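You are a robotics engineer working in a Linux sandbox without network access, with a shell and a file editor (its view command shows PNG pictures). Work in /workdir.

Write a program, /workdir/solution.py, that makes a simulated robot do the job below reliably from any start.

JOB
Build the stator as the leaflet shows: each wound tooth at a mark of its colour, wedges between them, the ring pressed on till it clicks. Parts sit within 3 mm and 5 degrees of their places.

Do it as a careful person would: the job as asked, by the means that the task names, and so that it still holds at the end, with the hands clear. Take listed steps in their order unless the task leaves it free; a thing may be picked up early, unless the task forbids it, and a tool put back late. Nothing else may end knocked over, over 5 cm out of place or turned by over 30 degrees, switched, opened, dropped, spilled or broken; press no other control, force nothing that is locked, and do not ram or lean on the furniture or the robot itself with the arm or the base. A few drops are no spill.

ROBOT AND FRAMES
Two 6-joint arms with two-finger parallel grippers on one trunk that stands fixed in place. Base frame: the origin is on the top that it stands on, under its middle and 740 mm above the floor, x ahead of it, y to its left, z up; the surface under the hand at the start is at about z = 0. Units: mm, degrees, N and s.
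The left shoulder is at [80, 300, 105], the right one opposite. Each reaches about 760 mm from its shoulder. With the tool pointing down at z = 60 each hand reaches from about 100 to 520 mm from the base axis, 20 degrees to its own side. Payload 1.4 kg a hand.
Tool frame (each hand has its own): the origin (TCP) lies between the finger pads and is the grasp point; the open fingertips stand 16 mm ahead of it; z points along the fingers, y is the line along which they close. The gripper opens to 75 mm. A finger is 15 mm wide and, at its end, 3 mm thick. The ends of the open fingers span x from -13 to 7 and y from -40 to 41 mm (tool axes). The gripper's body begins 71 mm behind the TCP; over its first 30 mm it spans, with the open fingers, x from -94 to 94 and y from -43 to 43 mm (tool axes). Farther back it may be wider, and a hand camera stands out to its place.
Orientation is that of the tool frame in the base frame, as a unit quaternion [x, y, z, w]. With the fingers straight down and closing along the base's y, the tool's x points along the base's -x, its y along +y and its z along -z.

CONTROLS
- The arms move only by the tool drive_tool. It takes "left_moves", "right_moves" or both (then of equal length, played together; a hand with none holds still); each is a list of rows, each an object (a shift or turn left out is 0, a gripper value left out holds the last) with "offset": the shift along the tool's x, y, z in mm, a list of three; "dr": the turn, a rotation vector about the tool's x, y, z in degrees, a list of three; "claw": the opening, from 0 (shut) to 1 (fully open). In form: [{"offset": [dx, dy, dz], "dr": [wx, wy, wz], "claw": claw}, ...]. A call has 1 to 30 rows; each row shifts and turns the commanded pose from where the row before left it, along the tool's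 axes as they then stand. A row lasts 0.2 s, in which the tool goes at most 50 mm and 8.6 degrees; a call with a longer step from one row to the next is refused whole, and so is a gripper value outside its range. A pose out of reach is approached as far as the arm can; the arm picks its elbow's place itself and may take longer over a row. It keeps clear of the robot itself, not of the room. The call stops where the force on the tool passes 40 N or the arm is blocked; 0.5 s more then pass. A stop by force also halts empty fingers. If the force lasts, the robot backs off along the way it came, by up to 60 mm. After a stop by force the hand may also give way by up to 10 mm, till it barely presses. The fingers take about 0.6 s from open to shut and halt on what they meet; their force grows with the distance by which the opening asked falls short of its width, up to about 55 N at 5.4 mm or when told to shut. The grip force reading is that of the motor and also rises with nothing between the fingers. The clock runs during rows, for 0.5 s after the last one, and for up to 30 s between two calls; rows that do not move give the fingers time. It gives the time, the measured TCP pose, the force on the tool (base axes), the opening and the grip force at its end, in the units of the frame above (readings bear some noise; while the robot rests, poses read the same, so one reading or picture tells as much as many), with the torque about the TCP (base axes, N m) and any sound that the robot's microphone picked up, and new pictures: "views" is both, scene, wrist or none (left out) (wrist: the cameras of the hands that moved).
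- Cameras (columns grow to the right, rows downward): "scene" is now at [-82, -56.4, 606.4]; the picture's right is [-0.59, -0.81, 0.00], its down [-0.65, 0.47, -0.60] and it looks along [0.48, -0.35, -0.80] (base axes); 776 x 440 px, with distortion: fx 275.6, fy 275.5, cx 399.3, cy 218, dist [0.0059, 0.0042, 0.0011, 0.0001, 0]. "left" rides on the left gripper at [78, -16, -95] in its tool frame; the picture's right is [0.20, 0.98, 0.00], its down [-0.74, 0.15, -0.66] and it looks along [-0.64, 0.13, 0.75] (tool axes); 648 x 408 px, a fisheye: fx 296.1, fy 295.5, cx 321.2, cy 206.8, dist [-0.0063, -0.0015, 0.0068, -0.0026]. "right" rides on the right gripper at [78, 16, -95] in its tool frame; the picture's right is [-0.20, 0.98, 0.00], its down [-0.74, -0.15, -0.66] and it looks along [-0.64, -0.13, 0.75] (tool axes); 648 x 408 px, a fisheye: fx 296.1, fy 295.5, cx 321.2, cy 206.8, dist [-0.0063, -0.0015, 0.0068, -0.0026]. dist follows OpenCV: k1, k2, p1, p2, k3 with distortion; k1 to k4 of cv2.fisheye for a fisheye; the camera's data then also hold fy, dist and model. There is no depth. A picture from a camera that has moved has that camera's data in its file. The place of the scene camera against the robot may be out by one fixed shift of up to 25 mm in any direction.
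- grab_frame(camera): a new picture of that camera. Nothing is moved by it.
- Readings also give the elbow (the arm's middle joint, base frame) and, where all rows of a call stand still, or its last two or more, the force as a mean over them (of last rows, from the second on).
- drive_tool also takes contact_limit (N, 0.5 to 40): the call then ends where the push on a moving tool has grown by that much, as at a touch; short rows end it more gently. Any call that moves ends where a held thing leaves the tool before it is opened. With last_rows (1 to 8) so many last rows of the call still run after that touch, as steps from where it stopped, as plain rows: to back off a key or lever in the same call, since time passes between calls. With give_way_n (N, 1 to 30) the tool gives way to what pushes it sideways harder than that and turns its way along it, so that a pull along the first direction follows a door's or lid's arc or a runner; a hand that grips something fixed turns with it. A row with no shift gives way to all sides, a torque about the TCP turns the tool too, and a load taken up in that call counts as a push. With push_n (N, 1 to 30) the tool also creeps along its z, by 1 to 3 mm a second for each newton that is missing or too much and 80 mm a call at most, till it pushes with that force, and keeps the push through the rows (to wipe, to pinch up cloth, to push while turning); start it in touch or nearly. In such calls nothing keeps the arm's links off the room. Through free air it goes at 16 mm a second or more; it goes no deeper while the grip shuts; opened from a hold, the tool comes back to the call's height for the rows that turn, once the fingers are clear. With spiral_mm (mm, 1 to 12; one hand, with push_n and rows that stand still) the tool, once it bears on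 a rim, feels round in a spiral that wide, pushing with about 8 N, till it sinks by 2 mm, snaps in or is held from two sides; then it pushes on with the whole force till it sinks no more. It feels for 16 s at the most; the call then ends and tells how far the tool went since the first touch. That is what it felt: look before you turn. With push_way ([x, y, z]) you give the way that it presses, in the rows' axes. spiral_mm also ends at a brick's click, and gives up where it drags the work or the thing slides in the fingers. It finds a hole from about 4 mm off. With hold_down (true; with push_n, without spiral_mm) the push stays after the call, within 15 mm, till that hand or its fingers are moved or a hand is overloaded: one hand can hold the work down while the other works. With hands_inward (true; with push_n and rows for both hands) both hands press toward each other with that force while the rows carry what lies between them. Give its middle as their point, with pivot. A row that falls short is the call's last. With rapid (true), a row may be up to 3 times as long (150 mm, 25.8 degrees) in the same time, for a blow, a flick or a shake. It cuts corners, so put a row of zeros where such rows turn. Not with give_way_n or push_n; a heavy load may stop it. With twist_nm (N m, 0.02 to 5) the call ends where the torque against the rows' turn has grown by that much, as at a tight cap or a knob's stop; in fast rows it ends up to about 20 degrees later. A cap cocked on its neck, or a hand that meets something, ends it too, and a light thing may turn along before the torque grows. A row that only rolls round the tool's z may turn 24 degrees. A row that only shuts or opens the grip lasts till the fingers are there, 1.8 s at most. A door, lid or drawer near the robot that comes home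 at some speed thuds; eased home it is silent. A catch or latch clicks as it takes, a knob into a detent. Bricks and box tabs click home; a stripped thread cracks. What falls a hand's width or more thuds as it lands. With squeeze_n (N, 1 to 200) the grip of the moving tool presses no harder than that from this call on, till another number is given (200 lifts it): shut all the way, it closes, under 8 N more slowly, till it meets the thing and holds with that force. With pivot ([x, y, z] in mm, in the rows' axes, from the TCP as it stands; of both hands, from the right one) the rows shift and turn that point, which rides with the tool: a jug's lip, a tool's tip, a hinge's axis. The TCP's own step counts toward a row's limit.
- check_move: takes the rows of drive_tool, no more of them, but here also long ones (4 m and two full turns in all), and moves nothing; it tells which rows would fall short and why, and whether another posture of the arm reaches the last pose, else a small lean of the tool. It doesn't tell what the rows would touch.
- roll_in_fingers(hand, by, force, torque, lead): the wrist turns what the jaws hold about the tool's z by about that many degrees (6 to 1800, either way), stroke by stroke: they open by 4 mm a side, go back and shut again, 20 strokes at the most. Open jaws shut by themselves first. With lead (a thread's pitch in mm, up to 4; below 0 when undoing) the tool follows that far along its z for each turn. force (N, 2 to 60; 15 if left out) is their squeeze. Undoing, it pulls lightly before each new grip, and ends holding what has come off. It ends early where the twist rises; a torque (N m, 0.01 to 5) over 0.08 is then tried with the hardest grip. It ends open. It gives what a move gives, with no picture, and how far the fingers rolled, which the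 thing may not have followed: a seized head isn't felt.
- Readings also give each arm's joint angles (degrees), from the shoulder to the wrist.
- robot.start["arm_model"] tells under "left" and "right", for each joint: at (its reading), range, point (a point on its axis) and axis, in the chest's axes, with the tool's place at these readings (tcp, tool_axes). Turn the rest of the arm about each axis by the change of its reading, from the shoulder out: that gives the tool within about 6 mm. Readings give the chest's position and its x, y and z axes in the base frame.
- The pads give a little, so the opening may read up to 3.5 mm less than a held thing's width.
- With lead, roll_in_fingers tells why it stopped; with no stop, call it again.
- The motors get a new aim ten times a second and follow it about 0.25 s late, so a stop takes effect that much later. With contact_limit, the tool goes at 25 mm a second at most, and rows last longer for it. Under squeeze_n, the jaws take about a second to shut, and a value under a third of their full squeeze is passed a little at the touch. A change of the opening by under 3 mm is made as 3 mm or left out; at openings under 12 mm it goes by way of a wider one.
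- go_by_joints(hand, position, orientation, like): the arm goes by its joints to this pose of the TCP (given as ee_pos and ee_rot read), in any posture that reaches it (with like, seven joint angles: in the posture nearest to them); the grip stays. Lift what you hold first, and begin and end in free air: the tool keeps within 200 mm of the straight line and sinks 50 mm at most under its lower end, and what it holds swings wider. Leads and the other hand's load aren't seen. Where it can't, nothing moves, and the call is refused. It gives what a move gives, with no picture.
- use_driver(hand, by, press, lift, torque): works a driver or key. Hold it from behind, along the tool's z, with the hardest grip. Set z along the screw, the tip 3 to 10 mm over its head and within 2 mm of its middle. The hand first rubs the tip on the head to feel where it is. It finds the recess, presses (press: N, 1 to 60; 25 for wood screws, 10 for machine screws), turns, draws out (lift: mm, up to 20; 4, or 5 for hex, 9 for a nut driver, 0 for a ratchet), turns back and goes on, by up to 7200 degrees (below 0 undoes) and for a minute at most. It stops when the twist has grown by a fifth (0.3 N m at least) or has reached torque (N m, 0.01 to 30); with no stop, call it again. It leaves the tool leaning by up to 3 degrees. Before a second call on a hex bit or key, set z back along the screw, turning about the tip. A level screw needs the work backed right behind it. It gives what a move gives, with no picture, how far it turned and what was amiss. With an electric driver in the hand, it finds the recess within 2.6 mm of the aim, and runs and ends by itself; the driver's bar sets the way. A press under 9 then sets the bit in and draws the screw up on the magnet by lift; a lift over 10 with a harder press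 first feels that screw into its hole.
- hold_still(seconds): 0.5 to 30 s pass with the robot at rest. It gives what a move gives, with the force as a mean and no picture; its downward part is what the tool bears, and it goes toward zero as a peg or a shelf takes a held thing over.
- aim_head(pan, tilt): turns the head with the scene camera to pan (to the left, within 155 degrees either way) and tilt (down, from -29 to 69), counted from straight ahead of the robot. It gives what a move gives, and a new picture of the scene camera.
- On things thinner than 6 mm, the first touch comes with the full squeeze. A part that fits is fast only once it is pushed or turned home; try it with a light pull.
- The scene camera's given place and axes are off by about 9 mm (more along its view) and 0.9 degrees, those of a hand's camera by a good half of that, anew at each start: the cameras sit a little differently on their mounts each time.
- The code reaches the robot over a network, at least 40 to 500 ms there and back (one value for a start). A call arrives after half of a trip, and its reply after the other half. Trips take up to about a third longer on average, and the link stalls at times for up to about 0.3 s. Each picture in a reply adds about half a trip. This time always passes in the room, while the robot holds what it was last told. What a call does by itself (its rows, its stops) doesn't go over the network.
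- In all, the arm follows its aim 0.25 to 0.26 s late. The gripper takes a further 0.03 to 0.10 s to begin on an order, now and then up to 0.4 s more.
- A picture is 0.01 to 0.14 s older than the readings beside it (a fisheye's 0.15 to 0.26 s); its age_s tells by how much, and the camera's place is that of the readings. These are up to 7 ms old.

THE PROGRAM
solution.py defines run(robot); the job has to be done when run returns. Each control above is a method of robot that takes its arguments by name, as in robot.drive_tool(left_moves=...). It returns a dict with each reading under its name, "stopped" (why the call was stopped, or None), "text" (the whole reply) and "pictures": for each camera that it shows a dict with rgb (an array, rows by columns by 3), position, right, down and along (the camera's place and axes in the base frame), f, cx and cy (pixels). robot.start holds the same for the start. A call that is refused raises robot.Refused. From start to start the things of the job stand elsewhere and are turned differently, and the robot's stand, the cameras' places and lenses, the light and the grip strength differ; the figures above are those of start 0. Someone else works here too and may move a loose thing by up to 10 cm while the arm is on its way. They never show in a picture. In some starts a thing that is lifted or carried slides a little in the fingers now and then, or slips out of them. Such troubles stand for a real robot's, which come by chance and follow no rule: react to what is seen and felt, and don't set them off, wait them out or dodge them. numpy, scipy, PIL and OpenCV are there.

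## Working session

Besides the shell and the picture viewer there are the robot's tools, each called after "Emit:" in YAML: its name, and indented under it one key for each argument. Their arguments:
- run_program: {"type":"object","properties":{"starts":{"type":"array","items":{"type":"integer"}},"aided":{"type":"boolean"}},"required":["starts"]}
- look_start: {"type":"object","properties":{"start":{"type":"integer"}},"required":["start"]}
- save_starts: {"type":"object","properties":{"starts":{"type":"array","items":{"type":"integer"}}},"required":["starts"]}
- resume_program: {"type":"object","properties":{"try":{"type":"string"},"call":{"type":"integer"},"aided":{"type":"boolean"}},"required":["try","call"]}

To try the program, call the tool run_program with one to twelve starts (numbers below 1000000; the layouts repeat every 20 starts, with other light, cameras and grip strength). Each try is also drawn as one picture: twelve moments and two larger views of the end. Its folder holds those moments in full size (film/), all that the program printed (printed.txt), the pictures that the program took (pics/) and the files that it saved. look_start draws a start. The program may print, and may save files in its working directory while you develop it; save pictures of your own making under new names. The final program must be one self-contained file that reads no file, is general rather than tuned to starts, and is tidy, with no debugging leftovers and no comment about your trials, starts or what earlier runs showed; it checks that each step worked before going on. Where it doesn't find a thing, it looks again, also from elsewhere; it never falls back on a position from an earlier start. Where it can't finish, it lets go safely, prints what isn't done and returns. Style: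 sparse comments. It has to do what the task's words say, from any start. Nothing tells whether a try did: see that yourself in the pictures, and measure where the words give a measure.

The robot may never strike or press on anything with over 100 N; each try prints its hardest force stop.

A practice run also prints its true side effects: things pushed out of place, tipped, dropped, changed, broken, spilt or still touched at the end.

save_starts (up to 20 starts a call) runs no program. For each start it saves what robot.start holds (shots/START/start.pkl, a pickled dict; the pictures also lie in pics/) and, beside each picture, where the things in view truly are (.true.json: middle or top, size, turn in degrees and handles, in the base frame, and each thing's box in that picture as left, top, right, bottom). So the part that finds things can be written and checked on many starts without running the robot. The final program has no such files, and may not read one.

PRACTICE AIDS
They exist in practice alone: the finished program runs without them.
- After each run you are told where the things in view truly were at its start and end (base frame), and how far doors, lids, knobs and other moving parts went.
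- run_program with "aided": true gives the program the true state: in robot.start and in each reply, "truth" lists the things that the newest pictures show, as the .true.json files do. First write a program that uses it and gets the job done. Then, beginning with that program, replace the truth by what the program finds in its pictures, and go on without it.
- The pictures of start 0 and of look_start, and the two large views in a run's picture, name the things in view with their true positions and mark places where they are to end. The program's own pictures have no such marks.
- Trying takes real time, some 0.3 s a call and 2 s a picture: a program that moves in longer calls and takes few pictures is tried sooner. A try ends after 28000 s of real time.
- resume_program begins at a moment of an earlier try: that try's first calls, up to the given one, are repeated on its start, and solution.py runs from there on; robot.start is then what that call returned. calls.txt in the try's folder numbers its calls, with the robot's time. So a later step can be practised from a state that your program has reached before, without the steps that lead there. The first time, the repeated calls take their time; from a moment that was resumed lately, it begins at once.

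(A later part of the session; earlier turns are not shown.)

```bash
cd /workdir; ls; wc -l src/*; cat dev/build.py; cat dev/lg.sh dev/lv.sh dev/dr.sh
```

```text
a.png
dev
pics
runs
shots
solution.py
src
start0
  118 src/a_geom.py
  165 src/b_shapes.py
  168 src/c_vision.py
  349 src/d_arm.py
  162 src/e_find.py
  140 src/f_plan.py
  730 src/g_job.py
 1832 total
import sys,glob
parts=[open(f).read() for f in sorted(glob.glob('/workdir/src/[a-z]_*.py'))]
src=''.join(parts)
open('/workdir/dev/sol.py','w').write(src)
for e in sys.argv[1:]: src+='\n\n'+open(f'/workdir/dev/{e}.py').read()
open('/workdir/solution.py','w').write(src)
compile(src,'solution.py','exec')
#!/bin/bash
# brief digest of the logs of a run number
for d in /workdir/runs/$1_start*; do echo "== $(basename $d) searches $(grep -ac 's search' $d/log.txt) regrips $(( $(grep -ac 's regrip' $d/log.txt) / 2 )) relays $(grep -aA1 -E 's (grip|plan)' $d/log.txt | grep -aE 's (grip|plan)' | grep -aB1 ' grip ' | grep -ac table) $(grep -a 'press ' $d/log.txt | tail -1 | cut -d' ' -f4,5)"; grep -aE "trouble|end filled|Error|File|pushed|   #" $d/log.txt | grep -av "heard: snap" | sed -E 's/^(#[0-9]+ s[0-9]+) [0-9]+s/\1/' | cut -c1-${2:-190} | head -${3:-12}; done
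#!/bin/bash
# lv.sh DIR FROM TO : log lines by call number
awk -v a=$2 -v b=$3 '{n=$1; sub("#","",n); if (n+0>=a && n+0<=b || $1!~/^#/) print}' /workdir/runs/$1/log.txt | grep -avE "${4:-s (check|ways|settled)}" | sed -E 's/confirm .* at/confirm/; s/^(#[0-9]+ s[0-9]+) [0-9]+s/\1/; s/ state .*//' | cut -c1-${5:-150}
#!/bin/bash
# dr.sh DIR FROM TO : compact story of a run
awk -v a=${2:-0} -v b=${3:-99999} '{n=$1; sub("#","",n); if ($1!~/^#/) {if (m>=a && m<=b) print} else {m=n+0; if (m>=a && m<=b) print}}' /workdir/runs/$1/log.txt | grep -aE "DROP|trouble|s grip|s confirm|   #|s inspect|s closer|s plan|s held|Error" | grep -avE "trouble dropped|stops so far: [0-9]+, the hardest at [0-9]+ N$" | sed -E 's/confirm .* at/confirm/; s/^(#[0-9]+ s[0-9]+) [0-9]+s/\1/; s/hand out of reach, approached as far as the arm can: row [0-9]+ //; s/ tooth//; s/\.[0-9]([] ])/\1/g' | cut -c1-${4:-125}
```

```bash
cd /workdir; cat src/a_geom.py src/b_shapes.py src/c_vision.py
```

```text
"""Builds the stator: nine wound teeth, nine wedges between them, and the ring on top.

Units are mm, degrees and N. Poses are 4x4 matrices.
"""
import contextlib
import heapq
import itertools

import cv2
import numpy as np
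from scipy.optimize import linear_sum_assignment
from scipy.spatial import ConvexHull, distance_matrix
from scipy.spatial.transform import Rotation


class Trouble(Exception):
    """A step did not work."""


# ---------------------------------------------------------------- poses

def shift(x=0.0, y=0.0, z=0.0):
    M = np.eye(4)
    M[:3, 3] = x, y, z
    return M


def turn(axis, angle):
    i, j = {'x': (1, 2), 'y': (2, 0), 'z': (0, 1)}[axis]
    M = np.eye(4)
    M[i, i] = M[j, j] = np.cos(np.radians(angle))
    M[j, i] = np.sin(np.radians(angle))
    M[i, j] = -M[j, i]
    return M


def inv(M):
    N = np.eye(4)
    N[:3, :3] = M[:3, :3].T
    N[:3, 3] = -M[:3, 3] @ M[:3, :3]
    return N


def to_vector(M):
    return np.r_[M[:3, 3], Rotation.from_matrix(M[:3, :3]).as_rotvec(degrees=True)]


def from_vector(v):
    M = shift(*v[:3])
    M[:3, :3] = Rotation.from_rotvec(v[3:], degrees=True).as_matrix()
    return M


def apply(M, points):
    return np.asarray(points) @ M[:3, :3].T + M[:3, 3]


def unit(v):
    return v / (np.linalg.norm(v, axis=-1, keepdims=True) + 1e-12)


def bearing(v):
    return np.degrees(np.arctan2(v[1], v[0]))


def tilt(M):
    return np.degrees(np.arccos(np.clip(M[2, 2], -1, 1)))


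def apart(A, B):
    return np.linalg.norm(A[:2, 3] - B[:2, 3])


def twist(A, B):
    return np.degrees(np.arccos(np.clip((np.sum(A[:3, :3] * B[:3, :3]) - 1) / 2, -1, 1)))


# ---------------------------------------------------------------- kinematics
# Joints: yaw, shoulder, elbow, pitch, side, roll.

DOWN = turn('y', 180)
BASE = {'left': np.array([60.0, 300, 105]), 'right': np.array([60.0, -300, 105])}
LOWEST = np.array([-145, -85, 32, -85, -85, -116.0])
HIGHEST = np.array([145, 115, 170, 86.8, 85, 116.0])
WRIST_TO_TOOL = shift(-44.05, 0, -166.3) @ DOWN


def links(hand, q):
    """The poses of forearm, wrist and tool."""
    forearm = shift(*BASE[hand]) @ turn('z', q[0]) @ shift(20) @ turn('y', q[1]) @ shift(z=264) @ turn('y', q[2] - 90)
    wrist = forearm @ shift(245, 0, 60) @ turn('y', q[3] - 90) @ shift(z=-74)
    return forearm, wrist, wrist @ turn('x', q[4]) @ turn('z', q[5]) @ WRIST_TO_TOOL


def forward(hand, q):
    return links(hand, q)[-1]


def bulk(hand, q):
    """The middles of balls, 50 mm in radius, that cover the arm from the elbow on."""
    middles = ([(0, 0, 0), (50, 0, 50), (115, 0, 60), (180, 0, 60), (245, 0, 60)], [(0, 0, 0), (45, 0, 0), (90, 0, 0)],
               [(-44, 0, -130), (-60, 0, -86), (0, 0, -86), (70, 0, -100)])
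    return np.vstack([apply(M, points) for M, points in zip(links(hand, q), middles)])


def inverse(hand, M):
    W = M @ inv(WRIST_TO_TOOL)
    c = W[:3, 3] - BASE[hand]
    yaw = bearing(c)
    N = turn('z', -yaw) @ W
    pitch = np.arctan2(N[0, 2], N[2, 2])
    r, z = np.hypot(c[0], c[1]) + 74 * np.sin(pitch) - 20, c[2] + 74 * np.cos(pitch)
    upper, fore = 264, np.hypot(245, 60)
    span = np.clip(np.hypot(r, z), 20, upper + fore - 0.01)
    shoulder = 90 - bearing((r, z)) - np.degrees(np.arccos((upper ** 2 + span ** 2 - fore ** 2) / (2 * upper * span)))
    elbow = 180 + bearing((245, 60)) - np.degrees(np.arccos((upper ** 2 + fore ** 2 - span ** 2) / (2 * upper * fore)))
    return np.array([yaw, shoulder, elbow, np.degrees(pitch) + 180 - shoulder - elbow,
                     -np.degrees(np.arcsin(np.clip(N[1, 2], -1, 1))), bearing((N[1, 1], N[1, 0]))])


# ---------------------------------------------------------------- shapes

NONE, RED, YELLOW, BLUE, CREAM, WOOD, COPPER, STEEL, MAT, DARK, HAND = range(11)
COLOURS = (RED, YELLOW, BLUE)


class Shape:
    """Convex solids, each of one material. The outlines of the key materials are sought in pictures."""

    def __init__(self, solids, keys=()):
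        self.keys, self.first, planes, points, tangents = keys, [], [], [], []
        for corners, _ in solids:
            hull = ConvexHull(corners)
            self.first.append(len(planes))
            planes += list(np.unique(hull.equations.round(4), axis=0))
            for i, neighbours in enumerate(hull.neighbors):
                for k, j in enumerate(neighbours):
                    if j > i and hull.equations[i, :3] @ hull.equations[j, :3] < 0.9995:
                        a, b = corners[np.delete(hull.simplices[i], k)]
                        n = int(np.linalg.norm(b - a) / 2 + 0.6)
                        points += [a + (b - a) * (t + 0.5) / n for t in range(n)]
                        tangents += [unit(b - a)] * n
        self.planes, self.points, self.tangents = np.float32(planes), np.array(points), np.array(tangents)
        self.materials = np.array([material for _, material in solids])
        self.corners = np.vstack([corners for corners, _ in solids])
        self.middle = (self.corners.min(0) + self.corners.max(0)) / 2
        self.radius = np.linalg.norm(self.corners - self.middle, axis=1).max()

    def distance(self, points, most):
        """Roughly how far the nearest of the points lies outside."""
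        points = points[np.linalg.norm(points - self.middle, axis=1) < self.radius + most]
        if not len(points):
            return most
        return np.maximum.reduceat(points @ self.planes[:, :3].T + self.planes[:, 3], self.first, 1).min()


def cast(rays, bodies):
    """Depth and material of what each ray from the origin meets first."""
    depth, material = np.full(len(rays), np.inf), np.full(len(rays), NONE)
    for shape, M in bodies:
        c = apply(M, shape.middle)
        i = np.flatnonzero(c @ c - np.maximum(rays @ c, 0) ** 2 < shape.radius ** 2)
        if not len(i):
            continue
        slope = np.float32(rays[i] @ M[:3, :3]) @ shape.planes[:, :3].T
        slope[slope == 0] = 1e-9
        t = -(shape.planes[:, :3] @ np.float32(inv(M)[:3, 3]) + shape.planes[:, 3]) / slope
        enter = np.maximum.reduceat(np.where(slope < 0, t, 0), shape.first, 1)
        enter[enter >= np.minimum.reduceat(np.where(slope > 0, t, np.inf), shape.first, 1)] = np.inf
        nearer = enter.min(1) < depth[i]
        depth[i[nearer]], material[i[nearer]] = enter.min(1)[nearer], shape.materials[enter.argmin(1)[nearer]]
    return depth, material


def box(*spans):
    return np.array(list(itertools.product(*spans)), float)


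def taper(xs, halves, zs):
    return np.vstack([box([x], (-w, w), zs) for x, w in zip(xs, halves)])


def rounded(x, half, zs, ry, rz):
    arc = np.linspace(0, np.pi / 2, 4)
    return np.array([[x, side * (half + ry * (np.cos(t) - 1)), z + up * rz * (np.sin(t) - 1)]
                     for side in (-1, 1) for z, up in zip(zs, (-1, 1)) for t in arc])


def arc(radius, angles, zs):
    return np.array([[radius * np.cos(a), radius * np.sin(a), z] for a in np.radians(angles) for z in zs])


def tooth_shape(colour):
    """Origin in the middle of the foot, the dovetail toward +x."""
    def flange(xs, half):
        return np.vstack([rounded(x, half, (0, 68), 3.8, 3.8) for x in xs])
    winding = np.vstack([rounded(-12.6, 12.7, (0.6, 67.4), 5.7, 9), rounded(7.5, 17.6, (0.6, 67.4), 10.6, 9)])
    steel = (13.4, 54.6)
    return Shape([(flange((-14.5, -12.6), 13.35), colour), (flange((7.5, 9.5), 18.2), colour),
                  (box((-12.6, 7.5), (-7, 7), (0, 68)), colour), (winding, COPPER),
                  (taper((-18.3, -14.5), (13.9, 8.1), steel), STEEL), (box((9.5, 10.9), (-6.8, 6.8), steel), STEEL),
                  (taper((10.9, 19.5), (3.8, 7), steel), STEEL)], (colour,))


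def housing_shape():
    """Origin on the table, a red slot toward +x."""
    solids = [(arc(102.4, range(0, 360, 5), (0, 8.8)), STEEL)]
    for k in range(9):
        wall = np.vstack([arc(85.4, range(-20, 21, 5), (8.8, RIM)), box([69.4], (-25.3, 25.3), (8.8, RIM))])
        for corners, material in ((wall, STEEL), (box((79, 85), (-7, 7), (RIM - 0.1, RIM + 0.1)), COLOURS[k % 3]),
                                  (box((88.1, 100.3), (-9, 9), (8.7, 8.9)), COLOURS[k % 3])):
            solids.append((apply(turn('z', 40 * k), corners), material))
    return Shape(solids, COLOURS)


def fingers_shape(opening, material=HAND):
    levels = [((-8.5, 3.6), (-0.07, 2.8), 16), ((-31.8, 3.5), (0.7, 7.7), -10.8), ((-63.1, 3.7), (3.07, 21.7), -45)]
    solids = []
    for side in (-1, 1):
        cuts = [box(xs, [side * (opening / 2 + y) for y in ys], [z]) for xs, ys, z in levels]
        solids += [(np.vstack(pair), material) for pair in zip(cuts, cuts[1:])]
    return Shape(solids, (material,))


RIM = 62.4
HOUSING = housing_shape()
# Origin in the middle of the foot, the thick edge toward +x.
WEDGE = Shape([(np.vstack([taper((-12.3, 12.3), (2.2, 5.1), (4.1, 73.9)), taper((-10.4, 10.5), (1.5, 3.9), (0, 78))]), CREAM)],
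              (CREAM,))
# Origin in the middle of the lower edge; it leans back toward +x.
LEAFLET = Shape([(apply(turn('y', 30), box((-5, 10), (-235, 235), (0, 300))), NONE)])
RACK = Shape([(box((-78, 78), (-58, 58), (0, 27.7)), WOOD)], (WOOD,))
POCKETS = [shift(52 * i, 40 * j, 6) for i in (-1, 0, 1) for j in (-1, 0, 1)]
RING = Shape([(np.vstack([arc(r, (a, a + 9), zs) for r in radii]), DARK)
              for radii, zs in (((73.3, 89.4), (7.5, 15)), ((86, 89.4), (0, 7.5))) for a in range(0, 360, 9)], (DARK,))


class Kind:
    """A sort of part.

    grips: frame (y along the closing line, z toward the part's top), width, cost, whether it can seat the part
    rests: the ways it can rest on the table; twins: the turns that leave it the same
    nose: the point that enters its seat first; mouth: the height at which it does
    swing: how far the fingers may lean along their pads and still seat it
    """

    def __init__(self, name, shape, grips, rests, twins=(), span=360, sight=0, nose=(0, 0, 0), mouth=RIM, swing=35):
        self.name, self.shape, self.grips, self.rests, self.twins = name, shape, grips, rests, [np.eye(4), *twins]
        self.span, self.sight, self.nose, self.mouth, self.swing = span, sight, np.array(nose, float), mouth, swing
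        self.crown = np.array([3, 0, shape.corners[:, 2].max()])


class Part:
    def __init__(self, kind, pose, pocket=None):
        self.kind, self.pose, self.pocket = kind, pose, pocket

    @property
    def middle(self):
        return apply(self.pose, self.kind.shape.middle)

    def overlaps(self, other):
        """Whether two findings are likely of one part."""
        return np.linalg.norm(self.middle - other.middle) < (40 if self.kind is other.kind else 26)


def lying(shape, angle):
    M = turn('y', 90) @ turn('z', -angle) @ shift(*-shape.middle)
    return shift(z=-apply(M, shape.corners)[:, 2].min()) @ M


def tooth_kind(name, colour):
    shape = tooth_shape(colour)
    grips = [(shift(0.6, 0, 41) @ turn('z', 90), 38, 0, True), (shift(2, 0, 44), 35, 6, False)]
    grips += [(turn('z', 90 + angle) @ shift(0, 1.8, 41), 42, 10, False) for angle in (-42, 42)]
    rests = [np.eye(4)] + [lying(shape, angle) for angle in (99, 180, 42, 0)]
    return Kind(name, shape, grips, rests, [shift(z=68) @ turn('x', 180)], sight=50, nose=(15, 0, 13.4))


TEETH = [tooth_kind('red tooth', RED), tooth_kind('yellow tooth', YELLOW), tooth_kind('blue tooth', BLUE)]
WEDGES = Kind('wedge', WEDGE, [(shift(0, 0, 60) @ turn('z', 90), 24.6, 0, True), (shift(0, 0, 60), 8, 3, True)],
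              [lying(WEDGE, 97), np.eye(4), lying(WEDGE, 0)], [shift(z=78) @ turn('x', 180)], sight=6, mouth=76, swing=70)
RINGS = Kind('ring', RING, [(shift(81.3, 0, 12) @ turn('z', 90), 16, 0, True)], [np.eye(4)],
             [turn('z', angle) for angle in range(40, 360, 40)], span=1, swing=15)


# ---------------------------------------------------------------- pictures

def camera_pose(picture):
    M = shift(*picture['position'])
    u, _, v = np.linalg.svd(np.array([picture[axis] for axis in ('right', 'down', 'along')]).T)
    M[:3, :3] = u @ v
    return M


def ramp(x, width):
    return np.float32(np.clip(0.5 + x / width, 0, 1))


def sample(image, uv):
    uv = np.float32(uv)
    return cv2.remap(image, uv[..., 0].copy(), uv[..., 1].copy(), cv2.INTER_LINEAR)


class View:
    """A picture, its camera's pose, and for each material a map of where it shows."""

    def __init__(self, picture, camera, blockers=()):
        self.lens, self.camera, self.blockers = picture, camera, list(blockers)
        self.rgb = np.float32(picture['rgb'])
        smooth = cv2.GaussianBlur(self.rgb, (0, 0), 0.7)
        log, value = np.log(smooth + 6), smooth.max(2)
        a, b = log[..., 0] - log[..., 1], log[..., 2] - log[..., 1]
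        green = (a < -0.08) & (a > -0.45) & (b < -0.03) & (b > -0.45) & (value > 40)
        if green.sum() > 500:  # the mat tells the colour cast
            a, b = a - np.median(a[green]) - 0.18, b - np.median(b[green]) - 0.16
        lit = ramp(value - 22, 14)
        self.maps = {
            RED: ramp(a - 0.45, 0.25) * ramp(b + 0.08 + 0.3 * a, 0.2) * lit,
            YELLOW: ramp(-b - 0.62, 0.3) * ramp(0.05 - a - 0.3 * b, 0.2) * lit,
            BLUE: ramp(b - a - 0.4, 0.3) * ramp(b - 0.12, 0.15) * lit,
            COPPER: ramp(a - 0.3, 0.2) * ramp(-b - 0.08 - 0.3 * a, 0.2) * ramp(a + 0.3 * b - 0.05, 0.2),
            CREAM: (ramp(-b - 0.15, 0.1) * ramp(b + 0.62, 0.2) * ramp(a + 0.07, 0.08) * ramp(0.18 - a, 0.1)
                    * ramp(value - 55, 30)),
            WOOD: ramp(a - 0.18, 0.1) * ramp(0.6 - a, 0.2) * ramp(-b - 0.2, 0.1),
            MAT: ramp(-a - 0.09, 0.1) * ramp(-b - 0.06, 0.1) * lit,
            STEEL: ramp(0.14 - np.hypot(a, b), 0.12)}
        self.maps[DARK] = self.maps[STEEL] * ramp(125 - value, 50)

    def project(self, points):
        """Pixels of points in the camera's frame."""
        k, (x, y, z) = self.lens['dist'], np.moveaxis(points, -1, 0)
        if self.lens['model'] == 'fisheye':
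            r = np.hypot(x, y) + 1e-9
            t = np.arctan2(r, z)
            scale = t * np.polyval([*k[::-1], 1], t * t) / r
            u, v = x * scale, y * scale
        else:
            x, y = x / np.maximum(z, 1e-6), y / np.maximum(z, 1e-6)
            r2 = x * x + y * y
            scale = np.polyval([k[4], k[1], k[0], 1], r2)
            u = x * scale + 2 * k[2] * x * y + k[3] * (r2 + 2 * x * x)
            v = y * scale + 2 * k[3] * x * y + k[2] * (r2 + 2 * y * y)
        return np.stack([self.lens['f'] * u + self.lens['cx'], self.lens['fy'] * v + self.lens['cy']], -1)

    def pixels(self, points):
        return self.project(apply(inv(self.camera), points))

    def inside(self, uv, margin=4):
        height, width = self.rgb.shape[:2]
        u, v = uv[..., 0], uv[..., 1]
        ok = (u > margin) & (u < width - 1 - margin) & (v > margin) & (v < height - 1 - margin)
        if self.lens['model'] == 'fisheye':
            ok &= np.hypot(u - self.lens['cx'], v - self.lens['cy']) < 315 - margin
        return ok

    def overhead(self, points, z, image):
        """An image as it looks from above, at the ground points, if all it shows lay at height z."""
        uv = self.pixels(np.dstack([points, np.full(points.shape[:2], z)]))
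        return sample(image, np.where(self.inside(uv, 0)[..., None], uv, -9))

    def bodies(self, others):
        return [(shape, inv(self.camera) @ M) for shape, M in others] + self.blockers

    def outline(self, shape, M, others):
        """The shape's visible edge points that border a key material, with the materials on both sides."""
        M = inv(self.camera) @ M
        points, bodies = apply(M, shape.points), [(shape, M)] + self.bodies(others)
        distance, rays = np.linalg.norm(points, axis=1), unit(points)
        across = np.cross(rays, shape.tangents @ M[:3, :3].T)
        i = np.flatnonzero(self.inside(self.project(points)) & (np.linalg.norm(across, axis=1) > 0.25))
        across = unit(across)

        def beside(px):
            pairs = np.vstack([rays[i] + across[i] * side * px / self.lens['f'] for side in (-1, 1)])
            return (x.reshape(2, -1) for x in cast(unit(pairs), bodies))

        depth, near = beside(0.15)
        key = np.isin(near, shape.keys) & (np.abs(depth - distance[i]) < 1)
        ok = (near[0] != near[1]) & key.any(0) & (depth.min(0) > distance[i] - 1) & (near != HAND).all(0)
        i, near, key = i[ok], near[:, ok], key[:, ok]
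        _, far = beside(2)
        ok = ((far == near) | (~key & (far != near[::-1]) & (far != HAND))).all(0)
        i, near, first = i[ok], near[:, ok], key[0, ok]
        outward = across[i] * np.where(first, 1, -1)[:, None] @ M[:3, :3]
        return i, outward, np.where(first, near[0], near[1]), np.where(first, near[1], near[0])

    def edges(self, shape, M, others, reach):
        """For each outline point: the edge found within reach pixels, its normal and a weight."""
        i, outward, inner, outer = self.outline(shape, M, others)
        if not len(i):
            return np.zeros((0, 3)), np.zeros((0, 2)), np.zeros((0, 2)), np.zeros(0)
        points = shape.points[i]
        uv = self.pixels(apply(M, points))
        along = unit(self.pixels(apply(M, points + 0.1 * shape.tangents[i])) - uv)
        normal = along[:, ::-1] * [1, -1]
        normal *= np.sign(((self.pixels(apply(M, points + 0.1 * outward)) - uv) * normal).sum(1))[:, None]
        steps = np.arange(-2 * reach - 7, 2 * reach + 8) / 2
        lines = uv[:, None] + steps[:, None] * normal[:, None]

        def profile(image, k):
            return sum(sample(image, lines[k] + side * along[k, None]) for side in (-1, 0, 1)) / 3

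        def fall(materials):
            values = np.zeros(lines.shape[:2], np.float32)
            for material in set(materials) & set(self.maps):
                values[materials == material] = profile(self.maps[material], materials == material)
            return cv2.filter2D(values, -1, np.float32([[1, 1, 1, 0.5, 0, -0.5, -1, -1, -1]]) / 3.5)

        step, rows = fall(inner), np.arange(len(i))
        merit = step * (1 - 0.5 * fall(np.where(outer == NONE, MAT, outer))) * np.exp(-0.35 * (steps / reach) ** 2)
        j = merit[:, 7:-7].argmax(1) + 7
        weight = np.clip(2.5 * step[rows, j] - 0.4, 0, 1) * self.inside(lines[rows, j], 2)
        colours = profile(self.rgb, rows)[rows[:, None], j[:, None] + np.arange(-6, 7)]
        level = (colours * (colours[:, 1:4].mean(1) - colours[:, -4:-1].mean(1))[:, None]).sum(2)
        slope = level[:, :-2] - level[:, 2:]
        k = slope[:, 1:-1].argmax(1) + 1
        a, b, c = slope[rows, k - 1], slope[rows, k], slope[rows, k + 1]
        found = steps[j] + (k - 5 + np.clip(0.5 * (a - c) / np.minimum(a - 2 * b + c, -1e-6), -0.5, 0.5)) / 2
        return points, uv + found[:, None] * normal, normal, weight


class Fit:
    """The pose that lays a shape's outline on the edges in one or more views.

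    sights: pairs of view and shape; spread: how far the guess may be off, in the shape's axes.
    """

    def __init__(self, sights, guess, spread, others=(), reaches=(8, 5, 3, 2)):
        prior = np.diag(1 / np.square(spread, dtype=float))
        self.pose, self.score, self.count, self.information = guess, 0, 0, prior
        for reach in reaches:
            found = [(view, *view.edges(shape, self.pose, others, reach)) for view, shape in sights]
            weight = np.concatenate([edge[-1] for edge in found])
            if len(weight) < 8:
                return
            points = np.vstack([edge[1] for edge in found])
            for k in range(1, 5):
                error = self.errors(found, self.pose)
                pull = np.stack([self.errors(found, self.pose @ shift(*d / 100)) - error for d in np.eye(3)], 1) * 100
                J, scale = np.c_[pull, np.radians(np.cross(points, pull))], max(0.5, 0.6 * reach / k)
                w = weight / (1 + (error / scale) ** 2) / max(1, scale) ** 2
                self.information = J.T @ (J * w[:, None]) + prior
                step = np.linalg.solve(self.information, J.T @ (w * error) + prior @ to_vector(inv(guess) @ self.pose))
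                self.pose = self.pose @ from_vector(-step)
        self.count = (weight * (np.abs(self.errors(found, self.pose)) < 1)).sum()
        self.score = self.count / len(weight)

    @staticmethod
    def errors(found, M):
        return np.concatenate([((view.pixels(apply(M, points)) - uv) * normal).sum(1)
                               for view, points, uv, normal, _ in found])
```

```bash
cd /workdir; cat src/d_arm.py src/e_find.py
```

```text
# ---------------------------------------------------------------- arms

PLAY = np.array([0.27, 0.68, 0.5, 0.42, 0.42, 0.38])  # how far friction makes each joint trail its command
STIFFNESS = np.array([80, 80, 80, 10, 10, 10.0])  # N m per radian
PARKED = np.array([0, -25, 60, 83, 0, 0.0])
LOOKOUT = np.array([-12, 80, 84, 0.0])
CLEAR = 97  # nothing on the table stands higher
TIP = np.array([-2.5, 0, 16])  # between the fingertips
PALM = np.vstack([box(np.linspace(-94, 94, 19), np.linspace(-43, 43, 9), [-71]), box((-94, 94), (-43, 0, 43), (-86, -101))])


def tool_pose(reply, hand):
    M = shift(*reply[hand + '_ee_pos'])
    M[:3, :3] = Rotation.from_quat(reply[hand + '_ee_rot']).as_matrix()
    return M


def drawn_back(q, other):
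    """A high posture with the yaw of q, its roll halfway to that of another."""
    return np.r_[q[0], PARKED[1:5], (q[5] + other[5]) / 2]


def still(count):
    return [{'offset': [0, 0, 0]} for _ in range(count)]


def finger_points(opening, between=False):
    """Points on the fingers, and perhaps midway between them, in the tool frame."""
    points = []
    for z in (16, 11, 5, -2, -11, -19, -27, -36, -45, -58):
        back, inner, outer = (np.interp(-z, (-16, 10.8, 45, 71), values)
                              for values in ((-8.5, -31.8, -63.1, -87), (0, 0.7, 3.1, 5), (2.8, 7.7, 21.7, 24)))
        ys = [side * (opening / 2 + y) for side in (-1, 1) for y in (inner, outer)]
        points.append(box(np.linspace(back, 3.6, 5), ys + [0] * between, [z]))
    return np.vstack(points)


def hand_points(opening):
    return np.vstack([finger_points(opening, True), PALM])


class Arm:
    """Moves one hand in true coordinates: the joints' readings plus their estimated offsets."""

    def __init__(self, robot, hand):
        self.robot, self.hand, self.base = robot, hand, BASE[hand]
        self.offsets, self.lag = np.zeros(6), np.zeros(6)
        self.mount = inv(tool_pose(robot.start, hand)) @ camera_pose(robot.start['pictures'][hand])
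        self.heard = ''
        self.read(robot.start)
        self.parked = self.aloft = False
        self.held = self.hold = None  # the part in the fingers, and its pose in the tool frame
        self.span, self.steepest, self.leaflet = 0, 87.4, None

    def read(self, reply):
        self.reply, self.q = reply, inverse(self.hand, tool_pose(reply, self.hand))
        self.width = reply[self.hand + '_width']
        self.heard += str(reply.get('heard') or '')

    @property
    def pose(self):
        return self.pose_at(self.q)

    def pose_at(self, q):
        return forward(self.hand, q + self.offsets)

    def allows(self, q):
        return (LOWEST < q).all() and (q < HIGHEST).all() and q[3] < self.steepest - 60 / (q[2] - 13.8)

    def solve(self, M):
        """The joint readings that put the tool at M, or None."""
        q = inverse(self.hand, M) - self.offsets
        return q if self.allows(q) else None

    def leaning(self, M, most=45, pivot=None):
        """M, leant outward about the pivot as little as brings it in reach, or None."""
        if self.solve(M) is not None:
            return M
        wrist = (M @ inv(WRIST_TO_TOOL))[:3, 3] - self.base
        frame = shift(*(M[:3, 3] if pivot is None else pivot)) @ turn('z', bearing(wrist))
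        outward = np.clip((230 - np.hypot(*wrist[:2])) / 20, 0, 3)  # near the base, leaning alone gains no height

        def leant(angle):
            return frame @ shift(outward * angle) @ turn('y', -angle) @ inv(frame) @ M

        for angle in (*range(4, most, 4), most):
            if self.solve(leant(angle)) is not None:
                for step in (2, 1, 0.5, 0.25):
                    if angle > step and self.solve(leant(angle - step)) is not None:
                        angle -= step
                return leant(angle)
        return None

    def joints(self, M, pivot=None):
        roll = inverse(self.hand, M)[5] - self.offsets[5]
        excess = np.sign(roll) * np.clip(abs(roll) - HIGHEST[5] + 0.5, 0, 4)
        M = self.leaning(M @ turn('z', 1.5 * excess), pivot=pivot)
        if M is None:
            raise Trouble('a pose is out of reach')
        return self.solve(M)

    def bend(self, q, force):
        """How far the commands must lead the soft joints for the fingertips to press straight down."""
        levers = [apply(self.pose_at(q + axis), TIP)[2] - apply(self.pose_at(q), TIP)[2] for axis in np.eye(6)]
        return -np.degrees(force * np.degrees(levers) / 1000 / STIFFNESS)

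    def lowest(self, M, load=None):
        """The lowest point of the fingers and their load, with the tool at M."""
        if load is None:
            load = apply(self.hold, self.held.kind.shape.corners) if self.held else np.zeros((0, 3))
        points = apply(M, np.vstack([hand_points(self.width), load]))
        return points[points[:, 2].argmin()]

    def line(self, start, end, pivot=None):
        """Joint readings along a straight line; pivot is in the tool frame."""
        change = to_vector(inv(start) @ end)
        n = int(np.linalg.norm(change[:3]) / 20) + 1
        poses = [start @ from_vector(change * (k + 1) / n) for k in range(n)]
        return [self.joints(M, None if pivot is None else apply(M, pivot)) for M in poses]

    def climb(self, M, load=None):
        """The way up from M to where the hand clears everything, and away from the arm's own base."""
        low = self.lowest(M, load)
        path = self.line(M, shift(z=CLEAR - low[2]) @ M, apply(inv(M), low)) if low[2] < CLEAR - 8 else []
        top = self.pose_at(path[-1]) if path else M
        out = (top[:3, 3] - self.base) * [1, 1, 0]
        if np.linalg.norm(out) < 190:
            path.append(self.joints(shift(*unit(out) * 210 - out) @ top))
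        return path

    def route(self, M):
        """Up, across and down to M."""
        down = [*self.climb(M)[::-1], self.joints(M)]
        if self.aloft:
            return [drawn_back(down[0], self.q), *down]
        up = [self.q, *self.climb(self.pose)]
        return up[1:] + self.across(up[-1], down[0]) + down

    def across(self, start, end):
        """Stations between two postures that keep the arm off the leaflet and its load from dipping."""
        stations = []
        if abs(start[0] - end[0]) > 30:  # an arc would swing wide
            middle = self.pose_at((start + end) / 2)
            out = (self.pose_at(start)[:2, 3] + self.pose_at(end)[:2, 3]) / 2 - self.base[:2]
            middle[:2, 3] = self.base[:2] + unit(out) * max(np.linalg.norm(out), 240)
            stations = [] if self.leaning(middle) is None else [self.joints(middle)]
        legs = np.vstack([np.linspace(a, b, 6)[1:] for a, b in zip([start, *stations], [*stations, end])])[:-1]
        if min(map(self.leeway, legs)) < min(45, self.leeway(start) - 5, self.leeway(end) - 5):
            note('detour')
            return [drawn_back(start, end), drawn_back(end, start)]
        poses = [self.pose_at(q) for q in legs]
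        lows = [self.lowest(M) for M in poses]
        if min(low[2] for low in lows) > CLEAR - 10:
            return stations
        return [self.joints(shift(z=max(0, CLEAR - low[2])) @ M, low) for M, low in zip(poses, lows)]

    def leeway(self, q):
        return 60 if self.leaflet is None else LEAFLET.distance(apply(inv(self.leaflet), bulk(self.hand, q + self.offsets)), 60)

    def rows(self, path, speed=45, swing=8.3):
        """Rows along a path of joint readings, each led by the play of the joints that move."""
        rows, q, lag, way = [], self.q, self.lag, np.zeros(6)
        for goal in path:
            moving = np.abs(goal - q) > 0.03
            start, way = q + lag, np.where(moving, np.sign(goal - q), way)
            q, lag = goal, np.where(moving, PLAY * way, np.clip(lag, -PLAY, PLAY))
            for n in itertools.count(1):
                poses = [forward(self.hand, start + (q + lag - start) * k / n) for k in range(n + 1)]
                steps = np.array([to_vector(inv(A) @ B) for A, B in zip(poses, poses[1:])])
                if (np.linalg.norm(steps.reshape(n, 2, 3), axis=2) < [speed, swing]).all():
                    break
            rows += [{'offset': step[:3].tolist(), 'dr': step[3:].tolist()} for step in steps]
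        return rows, q + lag, way

    def possible(self, path):
        """Whether the robot's own body leaves the path free."""
        reply = self.robot.check_move(**{self.hand + '_moves': self.rows(path, 250, 60)[0][:30]})
        note('check', reply['text'][:150])
        return 'fall short' not in reply['text']

    def drive(self, rows, **options):
        try:
            self.read(self.robot.drive_tool(**{self.hand + '_moves': rows}, **options))
        except self.robot.Refused as refusal:
            raise Trouble(f'a move was refused: {refusal}') from refusal
        if self.held and self.width < self.span - 6:
            name, self.held = self.held.kind.name, None
            raise Trouble(f'the {name} has slipped out')
        return not self.reply['stopped'] and 'out of reach' not in self.reply['text']

    def move(self, path, opening=None, speed=45, **options):
        self.parked = self.aloft = False
        for _ in range(3):
            rows, aim, way = self.rows(path, speed)
            if opening is not None:
                rows[0]['claw'] = opening / 75
            before = path[-2] if len(path) > 1 else self.q
            done = all(self.drive(rows[k:k + 30], **options) for k in range(0, len(rows), 30))
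            followed = way * (self.q - before) > 0.05
            free = np.where(followed, PLAY * way, np.clip(aim - self.q, -PLAY, PLAY))
            self.lag = (aim - self.q if self.bears() else free) * done
            if 'joint 4 at its end' not in self.reply['text']:
                break
            self.jump(np.minimum(self.q, HIGHEST - 1))  # the command has run ahead of the wrist
            self.steepest = max(self.steepest - 0.5, 85.4)
            path = path[np.linalg.norm(np.array(path) - self.q, axis=1).argmin():]
        return done

    def jump(self, q):
        """Goes to a posture whatever the last command was."""
        M, angles = forward(self.hand, q), self.reply[self.hand + '_joint angles']
        try:
            self.read(self.robot.go_by_joints(hand=self.hand, position=M[:3, 3].tolist(), like=angles,
                                              orientation=Rotation.from_matrix(M[:3, :3]).as_quat().tolist()))
            self.lag = q - self.q
        except self.robot.Refused:
            self.lag = np.zeros(6)
        note('jump', q, self.lag)

    def travel(self, M, opening=None):
        for _ in range(2):
            if self.move(self.route(M), opening):
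                return
        raise Trouble('the way is blocked')

    def slide(self, M, speed=25, pivot=None, **options):
        return self.move(self.line(self.pose, M, pivot), speed=speed, **options)

    def settle(self, M, point=(0, 0, 0), within=1.0, height=3.0):
        """Works against the joints' friction until a point of the tool is where it would be at M.

        Returns whether the tool hangs free."""
        for _ in range(6):
            miss, q = apply(M, point) - apply(self.pose, point), self.joints(M, apply(M, point))
            if self.bears():
                break
            if np.hypot(*miss[:2]) > 3 or abs(miss[2]) > height or twist(self.pose, self.pose_at(q)) > 1.2:
                done = self.move([np.where(np.abs(q - self.q) > 0.15, q, self.q)])
            elif np.hypot(*miss[:2]) > within:  # yaw and elbow stick least
                axes = np.eye(6)[[0, 2]]
                J = np.array([apply(self.pose_at(self.q + axis), point) - apply(self.pose, point) for axis in axes])
                done = self.move([self.q + 0.8 * np.linalg.solve(J[:, :2].T, miss[:2]) @ axes])
            else:
                break
            if not done:
                break
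        note('settled', _, apply(self.pose, point) - apply(M, point), self.reply[self.hand + '_ft_force'])
        return not self.bears()

    def bears(self):
        """Whether the tool presses down or sideways by more than the joints' friction accounts for."""
        x, y, z = self.reply[self.hand + '_ft_force']
        return max(z, np.hypot(x, y) - 4) > 6 + 1000 / np.linalg.norm(self.pose[:2, 3] - self.base[:2])

    def feel_table(self, M):
        """Goes down past M till the fingertips touch; returns how much higher than reckoned the table lies."""
        self.slide(M, 15)
        press([self], [self.joints(shift(z=-self.lowest(M)[2] - 4) @ M)], 4)
        height = self.lowest(self.pose)[2]
        note('table', height, self.reply[self.hand + '_ft_force'])
        if height > 9:
            raise Trouble('a finger has landed on something')
        return height

    def rise(self):
        for _ in range(3):
            try:
                path = self.climb(self.pose)
            except Trouble:  # a joint is at its end
                path = [np.clip(self.q - (0, 6, 0, 0, 0, 0), LOWEST + 3, HIGHEST - 3)]
            if path:
                self.move(path)

    def withdraw(self, q):
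        """Goes to a high posture, drawing back before it turns."""
        for attempt in range(3):
            if not self.aloft:
                self.rise()
            if attempt == 2:
                self.jump(drawn_back(self.q, self.q))
            self.aloft = self.move([q] if self.aloft else [drawn_back(self.q, q), q])
            if self.aloft:
                return
        raise Trouble(f'the {self.hand} arm cannot withdraw')

    def park(self):
        if not self.parked:
            self.withdraw(PARKED)
            self.parked = True

    def grip(self, opening, **options):
        self.drive([{'offset': [0, 0, 0], 'claw': min(1.0, opening / 75)}], **options)

    def look(self):
        picture = self.robot.grab_frame(camera=self.hand)['pictures'][self.hand]
        return View(picture, self.pose @ self.mount, [(fingers_shape(self.width), inv(self.mount))])

    def learn_mount(self):
        """Finds the fingers in the hand's own pictures."""
        sights = []
        for opening in (15, 41, 75):
            self.grip(opening)
            picture = self.robot.grab_frame(camera=self.hand)['pictures'][self.hand]
            sights.append((View(picture, np.eye(4)), fingers_shape(self.width, DARK)))
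        fit = Fit(sights, inv(self.mount), (5, 5, 5, 0.4, 0.4, 0.4), reaches=(16, 12, 8, 5, 3, 2))
        if fit.score > 0.3:
            self.mount = inv(fit.pose)
        return fit.score > 0.3


def press(arms, postures, force):
    """Presses down with the fingertips, which bear on the work in these postures."""
    plans = [arm.rows([q + arm.bend(q, force)], 6, 2) for arm, q in zip(arms, postures)]
    count = max(len(plan[0]) for plan in plans) + 2
    reply = arms[0].robot.drive_tool(**{arm.hand + '_moves': (plan[0] + still(count))[:count] for arm, plan in zip(arms, plans)})
    for arm, plan in zip(arms, plans):
        arm.read(reply)
        arm.lag = np.zeros(6) if reply['stopped'] else plan[1] - arm.q
    return reply


class Frame:
    """A running estimate of both arms' joint offsets and of the housing's place."""

    def __init__(self, arms, housing):
        self.arms = arms
        self.state = np.r_[np.zeros(12), housing[:2, 3], bearing(housing[:, 0])]
        self.covariance = np.diag(np.square([1.5] * 12 + [15, 15, 1.5]))

    def housing(self, state=None):
        x, y, yaw = (self.state if state is None else state)[12:]
        return shift(x, y) @ turn('z', yaw)

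    def learn(self, arm, view, fit):
        seen, first = arm.mount @ inv(view.camera) @ fit.pose, 6 * self.arms.index(arm)

        def error(state):
            return to_vector(inv(self.housing(state)) @ forward(arm.hand, arm.q + state[first:first + 6]) @ seen)

        miss = error(self.state)
        J = np.stack([error(self.state + d / 100) - miss for d in np.eye(15)], 1) * 100
        noise = 9 * np.linalg.inv(fit.information) + np.diag(np.square([1.5] * 3 + [0.3] * 3))
        gain = self.covariance @ J.T @ np.linalg.inv(J @ self.covariance @ J.T + noise)
        self.state = self.state - gain @ miss
        self.covariance = self.covariance - gain @ J @ self.covariance
        for k, each in enumerate(self.arms):
            each.offsets = self.state[6 * k:6 * k + 6]


# ---------------------------------------------------------------- finding things

CELL = 3.0
GROUND = np.dstack(np.meshgrid(np.arange(-150, 850, CELL), np.arange(-850, 850, CELL), indexing='ij'))


def match(view, shape, guesses, radius, others=()):
    """Slides each guess over the table to where the shape explains the picture best. Best first."""
    to_camera = inv(view.camera)
    centre = apply(to_camera @ guesses[0], shape.middle)
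    distance, right = np.linalg.norm(centre), unit(np.cross([0, 1, 0], centre))
    step = max(shape.radius / 26, 0.7 * distance / view.lens['f'])
    n, slack = int(1.1 * shape.radius / step) + 2, int(radius / step)
    grid = np.arange(-n - slack, n + slack + 1)[:, None] * step
    rays = unit(centre + (grid * right)[None] + (grid * np.cross(unit(centre), right))[:, None])
    uv = view.project(rays)
    seen = view.inside(uv, 0) & (cast(rays.reshape(-1, 3), view.bodies(others))[0] > distance).reshape(uv.shape[:2])
    maps = {material: sample(image, uv) for material, image in view.maps.items()}
    maps[STEEL] = 0.4 - sum(maps[material] for material in (*COLOURS, COPPER))
    evidence = {m: np.float32(seen * (maps[m] - 0.6 * maps[MAT] - 0.2)) for m in set(shape.materials)}
    window = rays[slack:slack + 2 * n + 1, slack:slack + 2 * n + 1].reshape(-1, 3)
    results = []
    for guess in guesses:
        labels = cast(window, [(shape, to_camera @ guess)])[1].reshape(2 * n + 1, -1)
        score = sum(cv2.matchTemplate(evidence[m], np.float32(labels == m), cv2.TM_CCORR) for m in evidence)
        i, j = np.unravel_index(score.argmax(), score.shape)
        ray, middle = view.camera[:3, :3] @ rays[i + n, j + n], apply(guess, shape.middle)
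        spot = view.camera[:3, 3] + ray * (middle[2] - view.camera[2, 3]) / ray[2]
        results.append((score[i, j], score[i, j] / (labels != NONE).sum(), shift(*spot - middle) @ guess))
    return [result[1:] for result in sorted(results, key=lambda result: -result[0])]


def turned(spot, rest, step, span):
    return [shift(*spot[:2]) @ turn('z', yaw) @ rest for yaw in range(0, span, step)]


def peaks(image, least, gap):
    image = image.copy()
    while image.max() > least:
        spot = GROUND[np.unravel_index(image.argmax(), image.shape)]
        yield spot
        image[disc(spot, gap)] = 0


def disc(spot, radius):
    return np.linalg.norm(GROUND - spot[:2], axis=2) < radius


def blur(image, size):
    return cv2.GaussianBlur(image, (0, 0), size / CELL)


def find_housing(view, others=()):
    """By the pattern of its coloured marks."""
    layers = []
    for radius, z in ((82, RIM), (94, 8.8)):
        maps = [cv2.dilate(view.overhead(GROUND, z, view.maps[colour]), np.ones((3, 3))) for colour in COLOURS]
        layers.append((radius, [np.pad(2 * blur(m, 3) - blur(m, 14) * 2, 40) for m in maps]))
    best = -np.inf, None
    for yaw in range(0, 120, 3):
        score = np.zeros(GROUND.shape[:2], np.float32)
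        for (radius, maps), k in itertools.product(layers, range(9)):
            i, j = np.round(40 + arc(radius / CELL, [yaw + 40 * k], [0])[0, :2]).astype(int)
            score += maps[k % 3][i:i + score.shape[0], j:j + score.shape[1]]
        if score.max() > best[0]:
            best = score.max(), shift(*GROUND[np.unravel_index(score.argmax(), score.shape)]) @ turn('z', yaw)
    return Fit([(view, HOUSING)], best[1], (20, 20, 20, 3, 3, 5), others, (10, 6, 4, 3, 2))


def find_mat(view):
    """The part of the ground that the mat covers, as a mask."""
    seen = cv2.morphologyEx(np.uint8(view.overhead(GROUND, 0, view.maps[MAT]) > 0.5), cv2.MORPH_OPEN, np.ones((7, 7)))
    _, labels, sizes, _ = cv2.connectedComponentsWithStats(seen)
    large = seen * (sizes[:, cv2.CC_STAT_AREA] > 2500)[labels]
    if not large.any():
        raise Trouble('the mat is not in sight')
    hull = cv2.fillConvexPoly(np.zeros(seen.shape, np.uint8), cv2.convexHull(cv2.findNonZero(large)), 1)
    return (cv2.erode(hull, np.ones((15, 15))) > 0) & (GROUND[..., 0] > 0)


def find_leaflet(view, mat):
    """By the lower edge of the largest white patch."""
    value = view.rgb.max(2)
    paper = view.maps[STEEL] * (value > 1.25 * np.median(value[view.maps[MAT] > 0.5]))
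    seen = np.uint8(blur(view.overhead(GROUND, 0, paper), 6) * mat * (GROUND[..., 0] > 150) > 0.5)
    _, labels, sizes, _ = cv2.connectedComponentsWithStats(seen)
    if not seen.any():
        return None
    patch = GROUND[labels == 1 + sizes[1:, cv2.CC_STAT_AREA].argmax()]
    corners = cv2.approxPolyDP(cv2.convexHull(np.float32(patch)), 10, True)[:, 0]
    edges = [shift(*(a + b) / 2) @ turn('z', bearing(b - a) - 90)
             for a, b in zip(corners, np.roll(corners, 1, 0)) if np.linalg.norm(b - a) > 200]
    return min(edges, key=lambda M: np.linalg.norm(M[:2, 3]), default=None)


def resting(kind, M):
    """How far a part that rests on the table may be off its guessed pose, in its own axes."""
    up = np.abs(M[2, :3]) > 0.8
    return np.r_[np.where(up, 4, 10), np.where(up, 0.05 if kind is RINGS else 12, 2)]


def locate(view, kind, spot, radius, others):
    """The likeliest pose of a loose part near a spot, and how well it explains the picture."""
    sharp = view.lens['model'] == 'fisheye'
    best = -1, None
    for rest in kind.rests:
        guesses = match(view, kind.shape, turned(spot, rest, 15, kind.span), radius, others)
        if guesses[0][0] < best[0] - 0.1 or guesses[0][0] < 0.08:
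            continue
        opposite = [g for g in guesses if g[1][:3, 0] @ guesses[0][1][:3, 0] < 0]
        for _, guess in guesses[:1] + opposite[:1]:
            spread, reaches = resting(kind, guess) * (1 if sharp else 0.5), (8, 5, 3, 2) if sharp else (3, 2)
            fit = Fit([(view, kind.shape)], guess, spread, others, reaches)
            afloat = np.clip(abs(apply(fit.pose, kind.shape.corners)[:, 2].min()) - 12, 0, 20) / 40
            worth = match(view, kind.shape, [fit.pose], 0, others)[0][0] * (0.6 + 0.5 * fit.score - afloat)
            if worth > best[0]:
                best = worth, shift(*fit.pose[:2, 3]) if kind is RINGS else fit.pose
        if best[0] > 0.33 and rest is kind.rests[0]:
            break
    return best


def likely_spots(view, kind, region):
    if kind is WEDGES:  # the leaflet and the floor have their colour too
        region = region & (blur(view.overhead(GROUND, 0, view.maps[MAT]), 30) > 0.4)
    if kind is not RINGS:
        return peaks(blur(view.overhead(GROUND, kind.sight, view.maps[kind.shape.keys[0]]), 10) * region, 0.08, 45)
    distance = np.hypot(*np.meshgrid(*[np.arange(-36, 37) * CELL] * 2))

    def share(material, inner, outer):
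        kernel = np.float32((distance > inner) & (distance < outer))
        return cv2.filter2D(view.overhead(GROUND, 10, view.maps[material]), -1, kernel / kernel.sum())

    return peaks(share(DARK, 75, 88) * share(MAT, 40, 66) * region, 0.6, 100)


def find_loose(view, kinds, region, others):
    """The loose parts in a region of the ground."""
    found = [(*locate(view, kind, spot, 30, others), kind)
             for kind in kinds for spot in itertools.islice(likely_spots(view, kind, region), 12 if kind is WEDGES else 6)]
    parts = []
    for worth, M, kind in sorted(found, key=lambda each: -each[0]):
        if M is not None and (kind is RINGS or worth > (0.28 if np.linalg.norm((M - view.camera)[:3, 3]) < 330 else 0.17)):
            part = Part(kind, M)
            if not any(part.overlaps(other) for other in parts):
                parts.append(part)
    return parts


def rack_shape(pockets, yaw=0):
    wedges = [(apply(pocket @ turn('z', yaw), WEDGE.corners), CREAM) for pocket in pockets]
    return Shape([(RACK.corners, WOOD)] + wedges, (WOOD, CREAM))


def find_rack(view, pockets, region, others):
    kind = Kind('rack', rack_shape(pockets), [], [np.eye(4)])
    wood = blur(view.overhead(GROUND, 25, view.maps[WOOD]) * region, 30) * (blur(np.float32(region), 40) > 0.7)
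    spots = itertools.islice(peaks(wood, 0.15, 120), 3)
    worth, M = max([locate(view, kind, spot, 40, others) for spot in spots] + [(0, None)], key=lambda each: each[0])
    return M if worth > 0.2 else None
```

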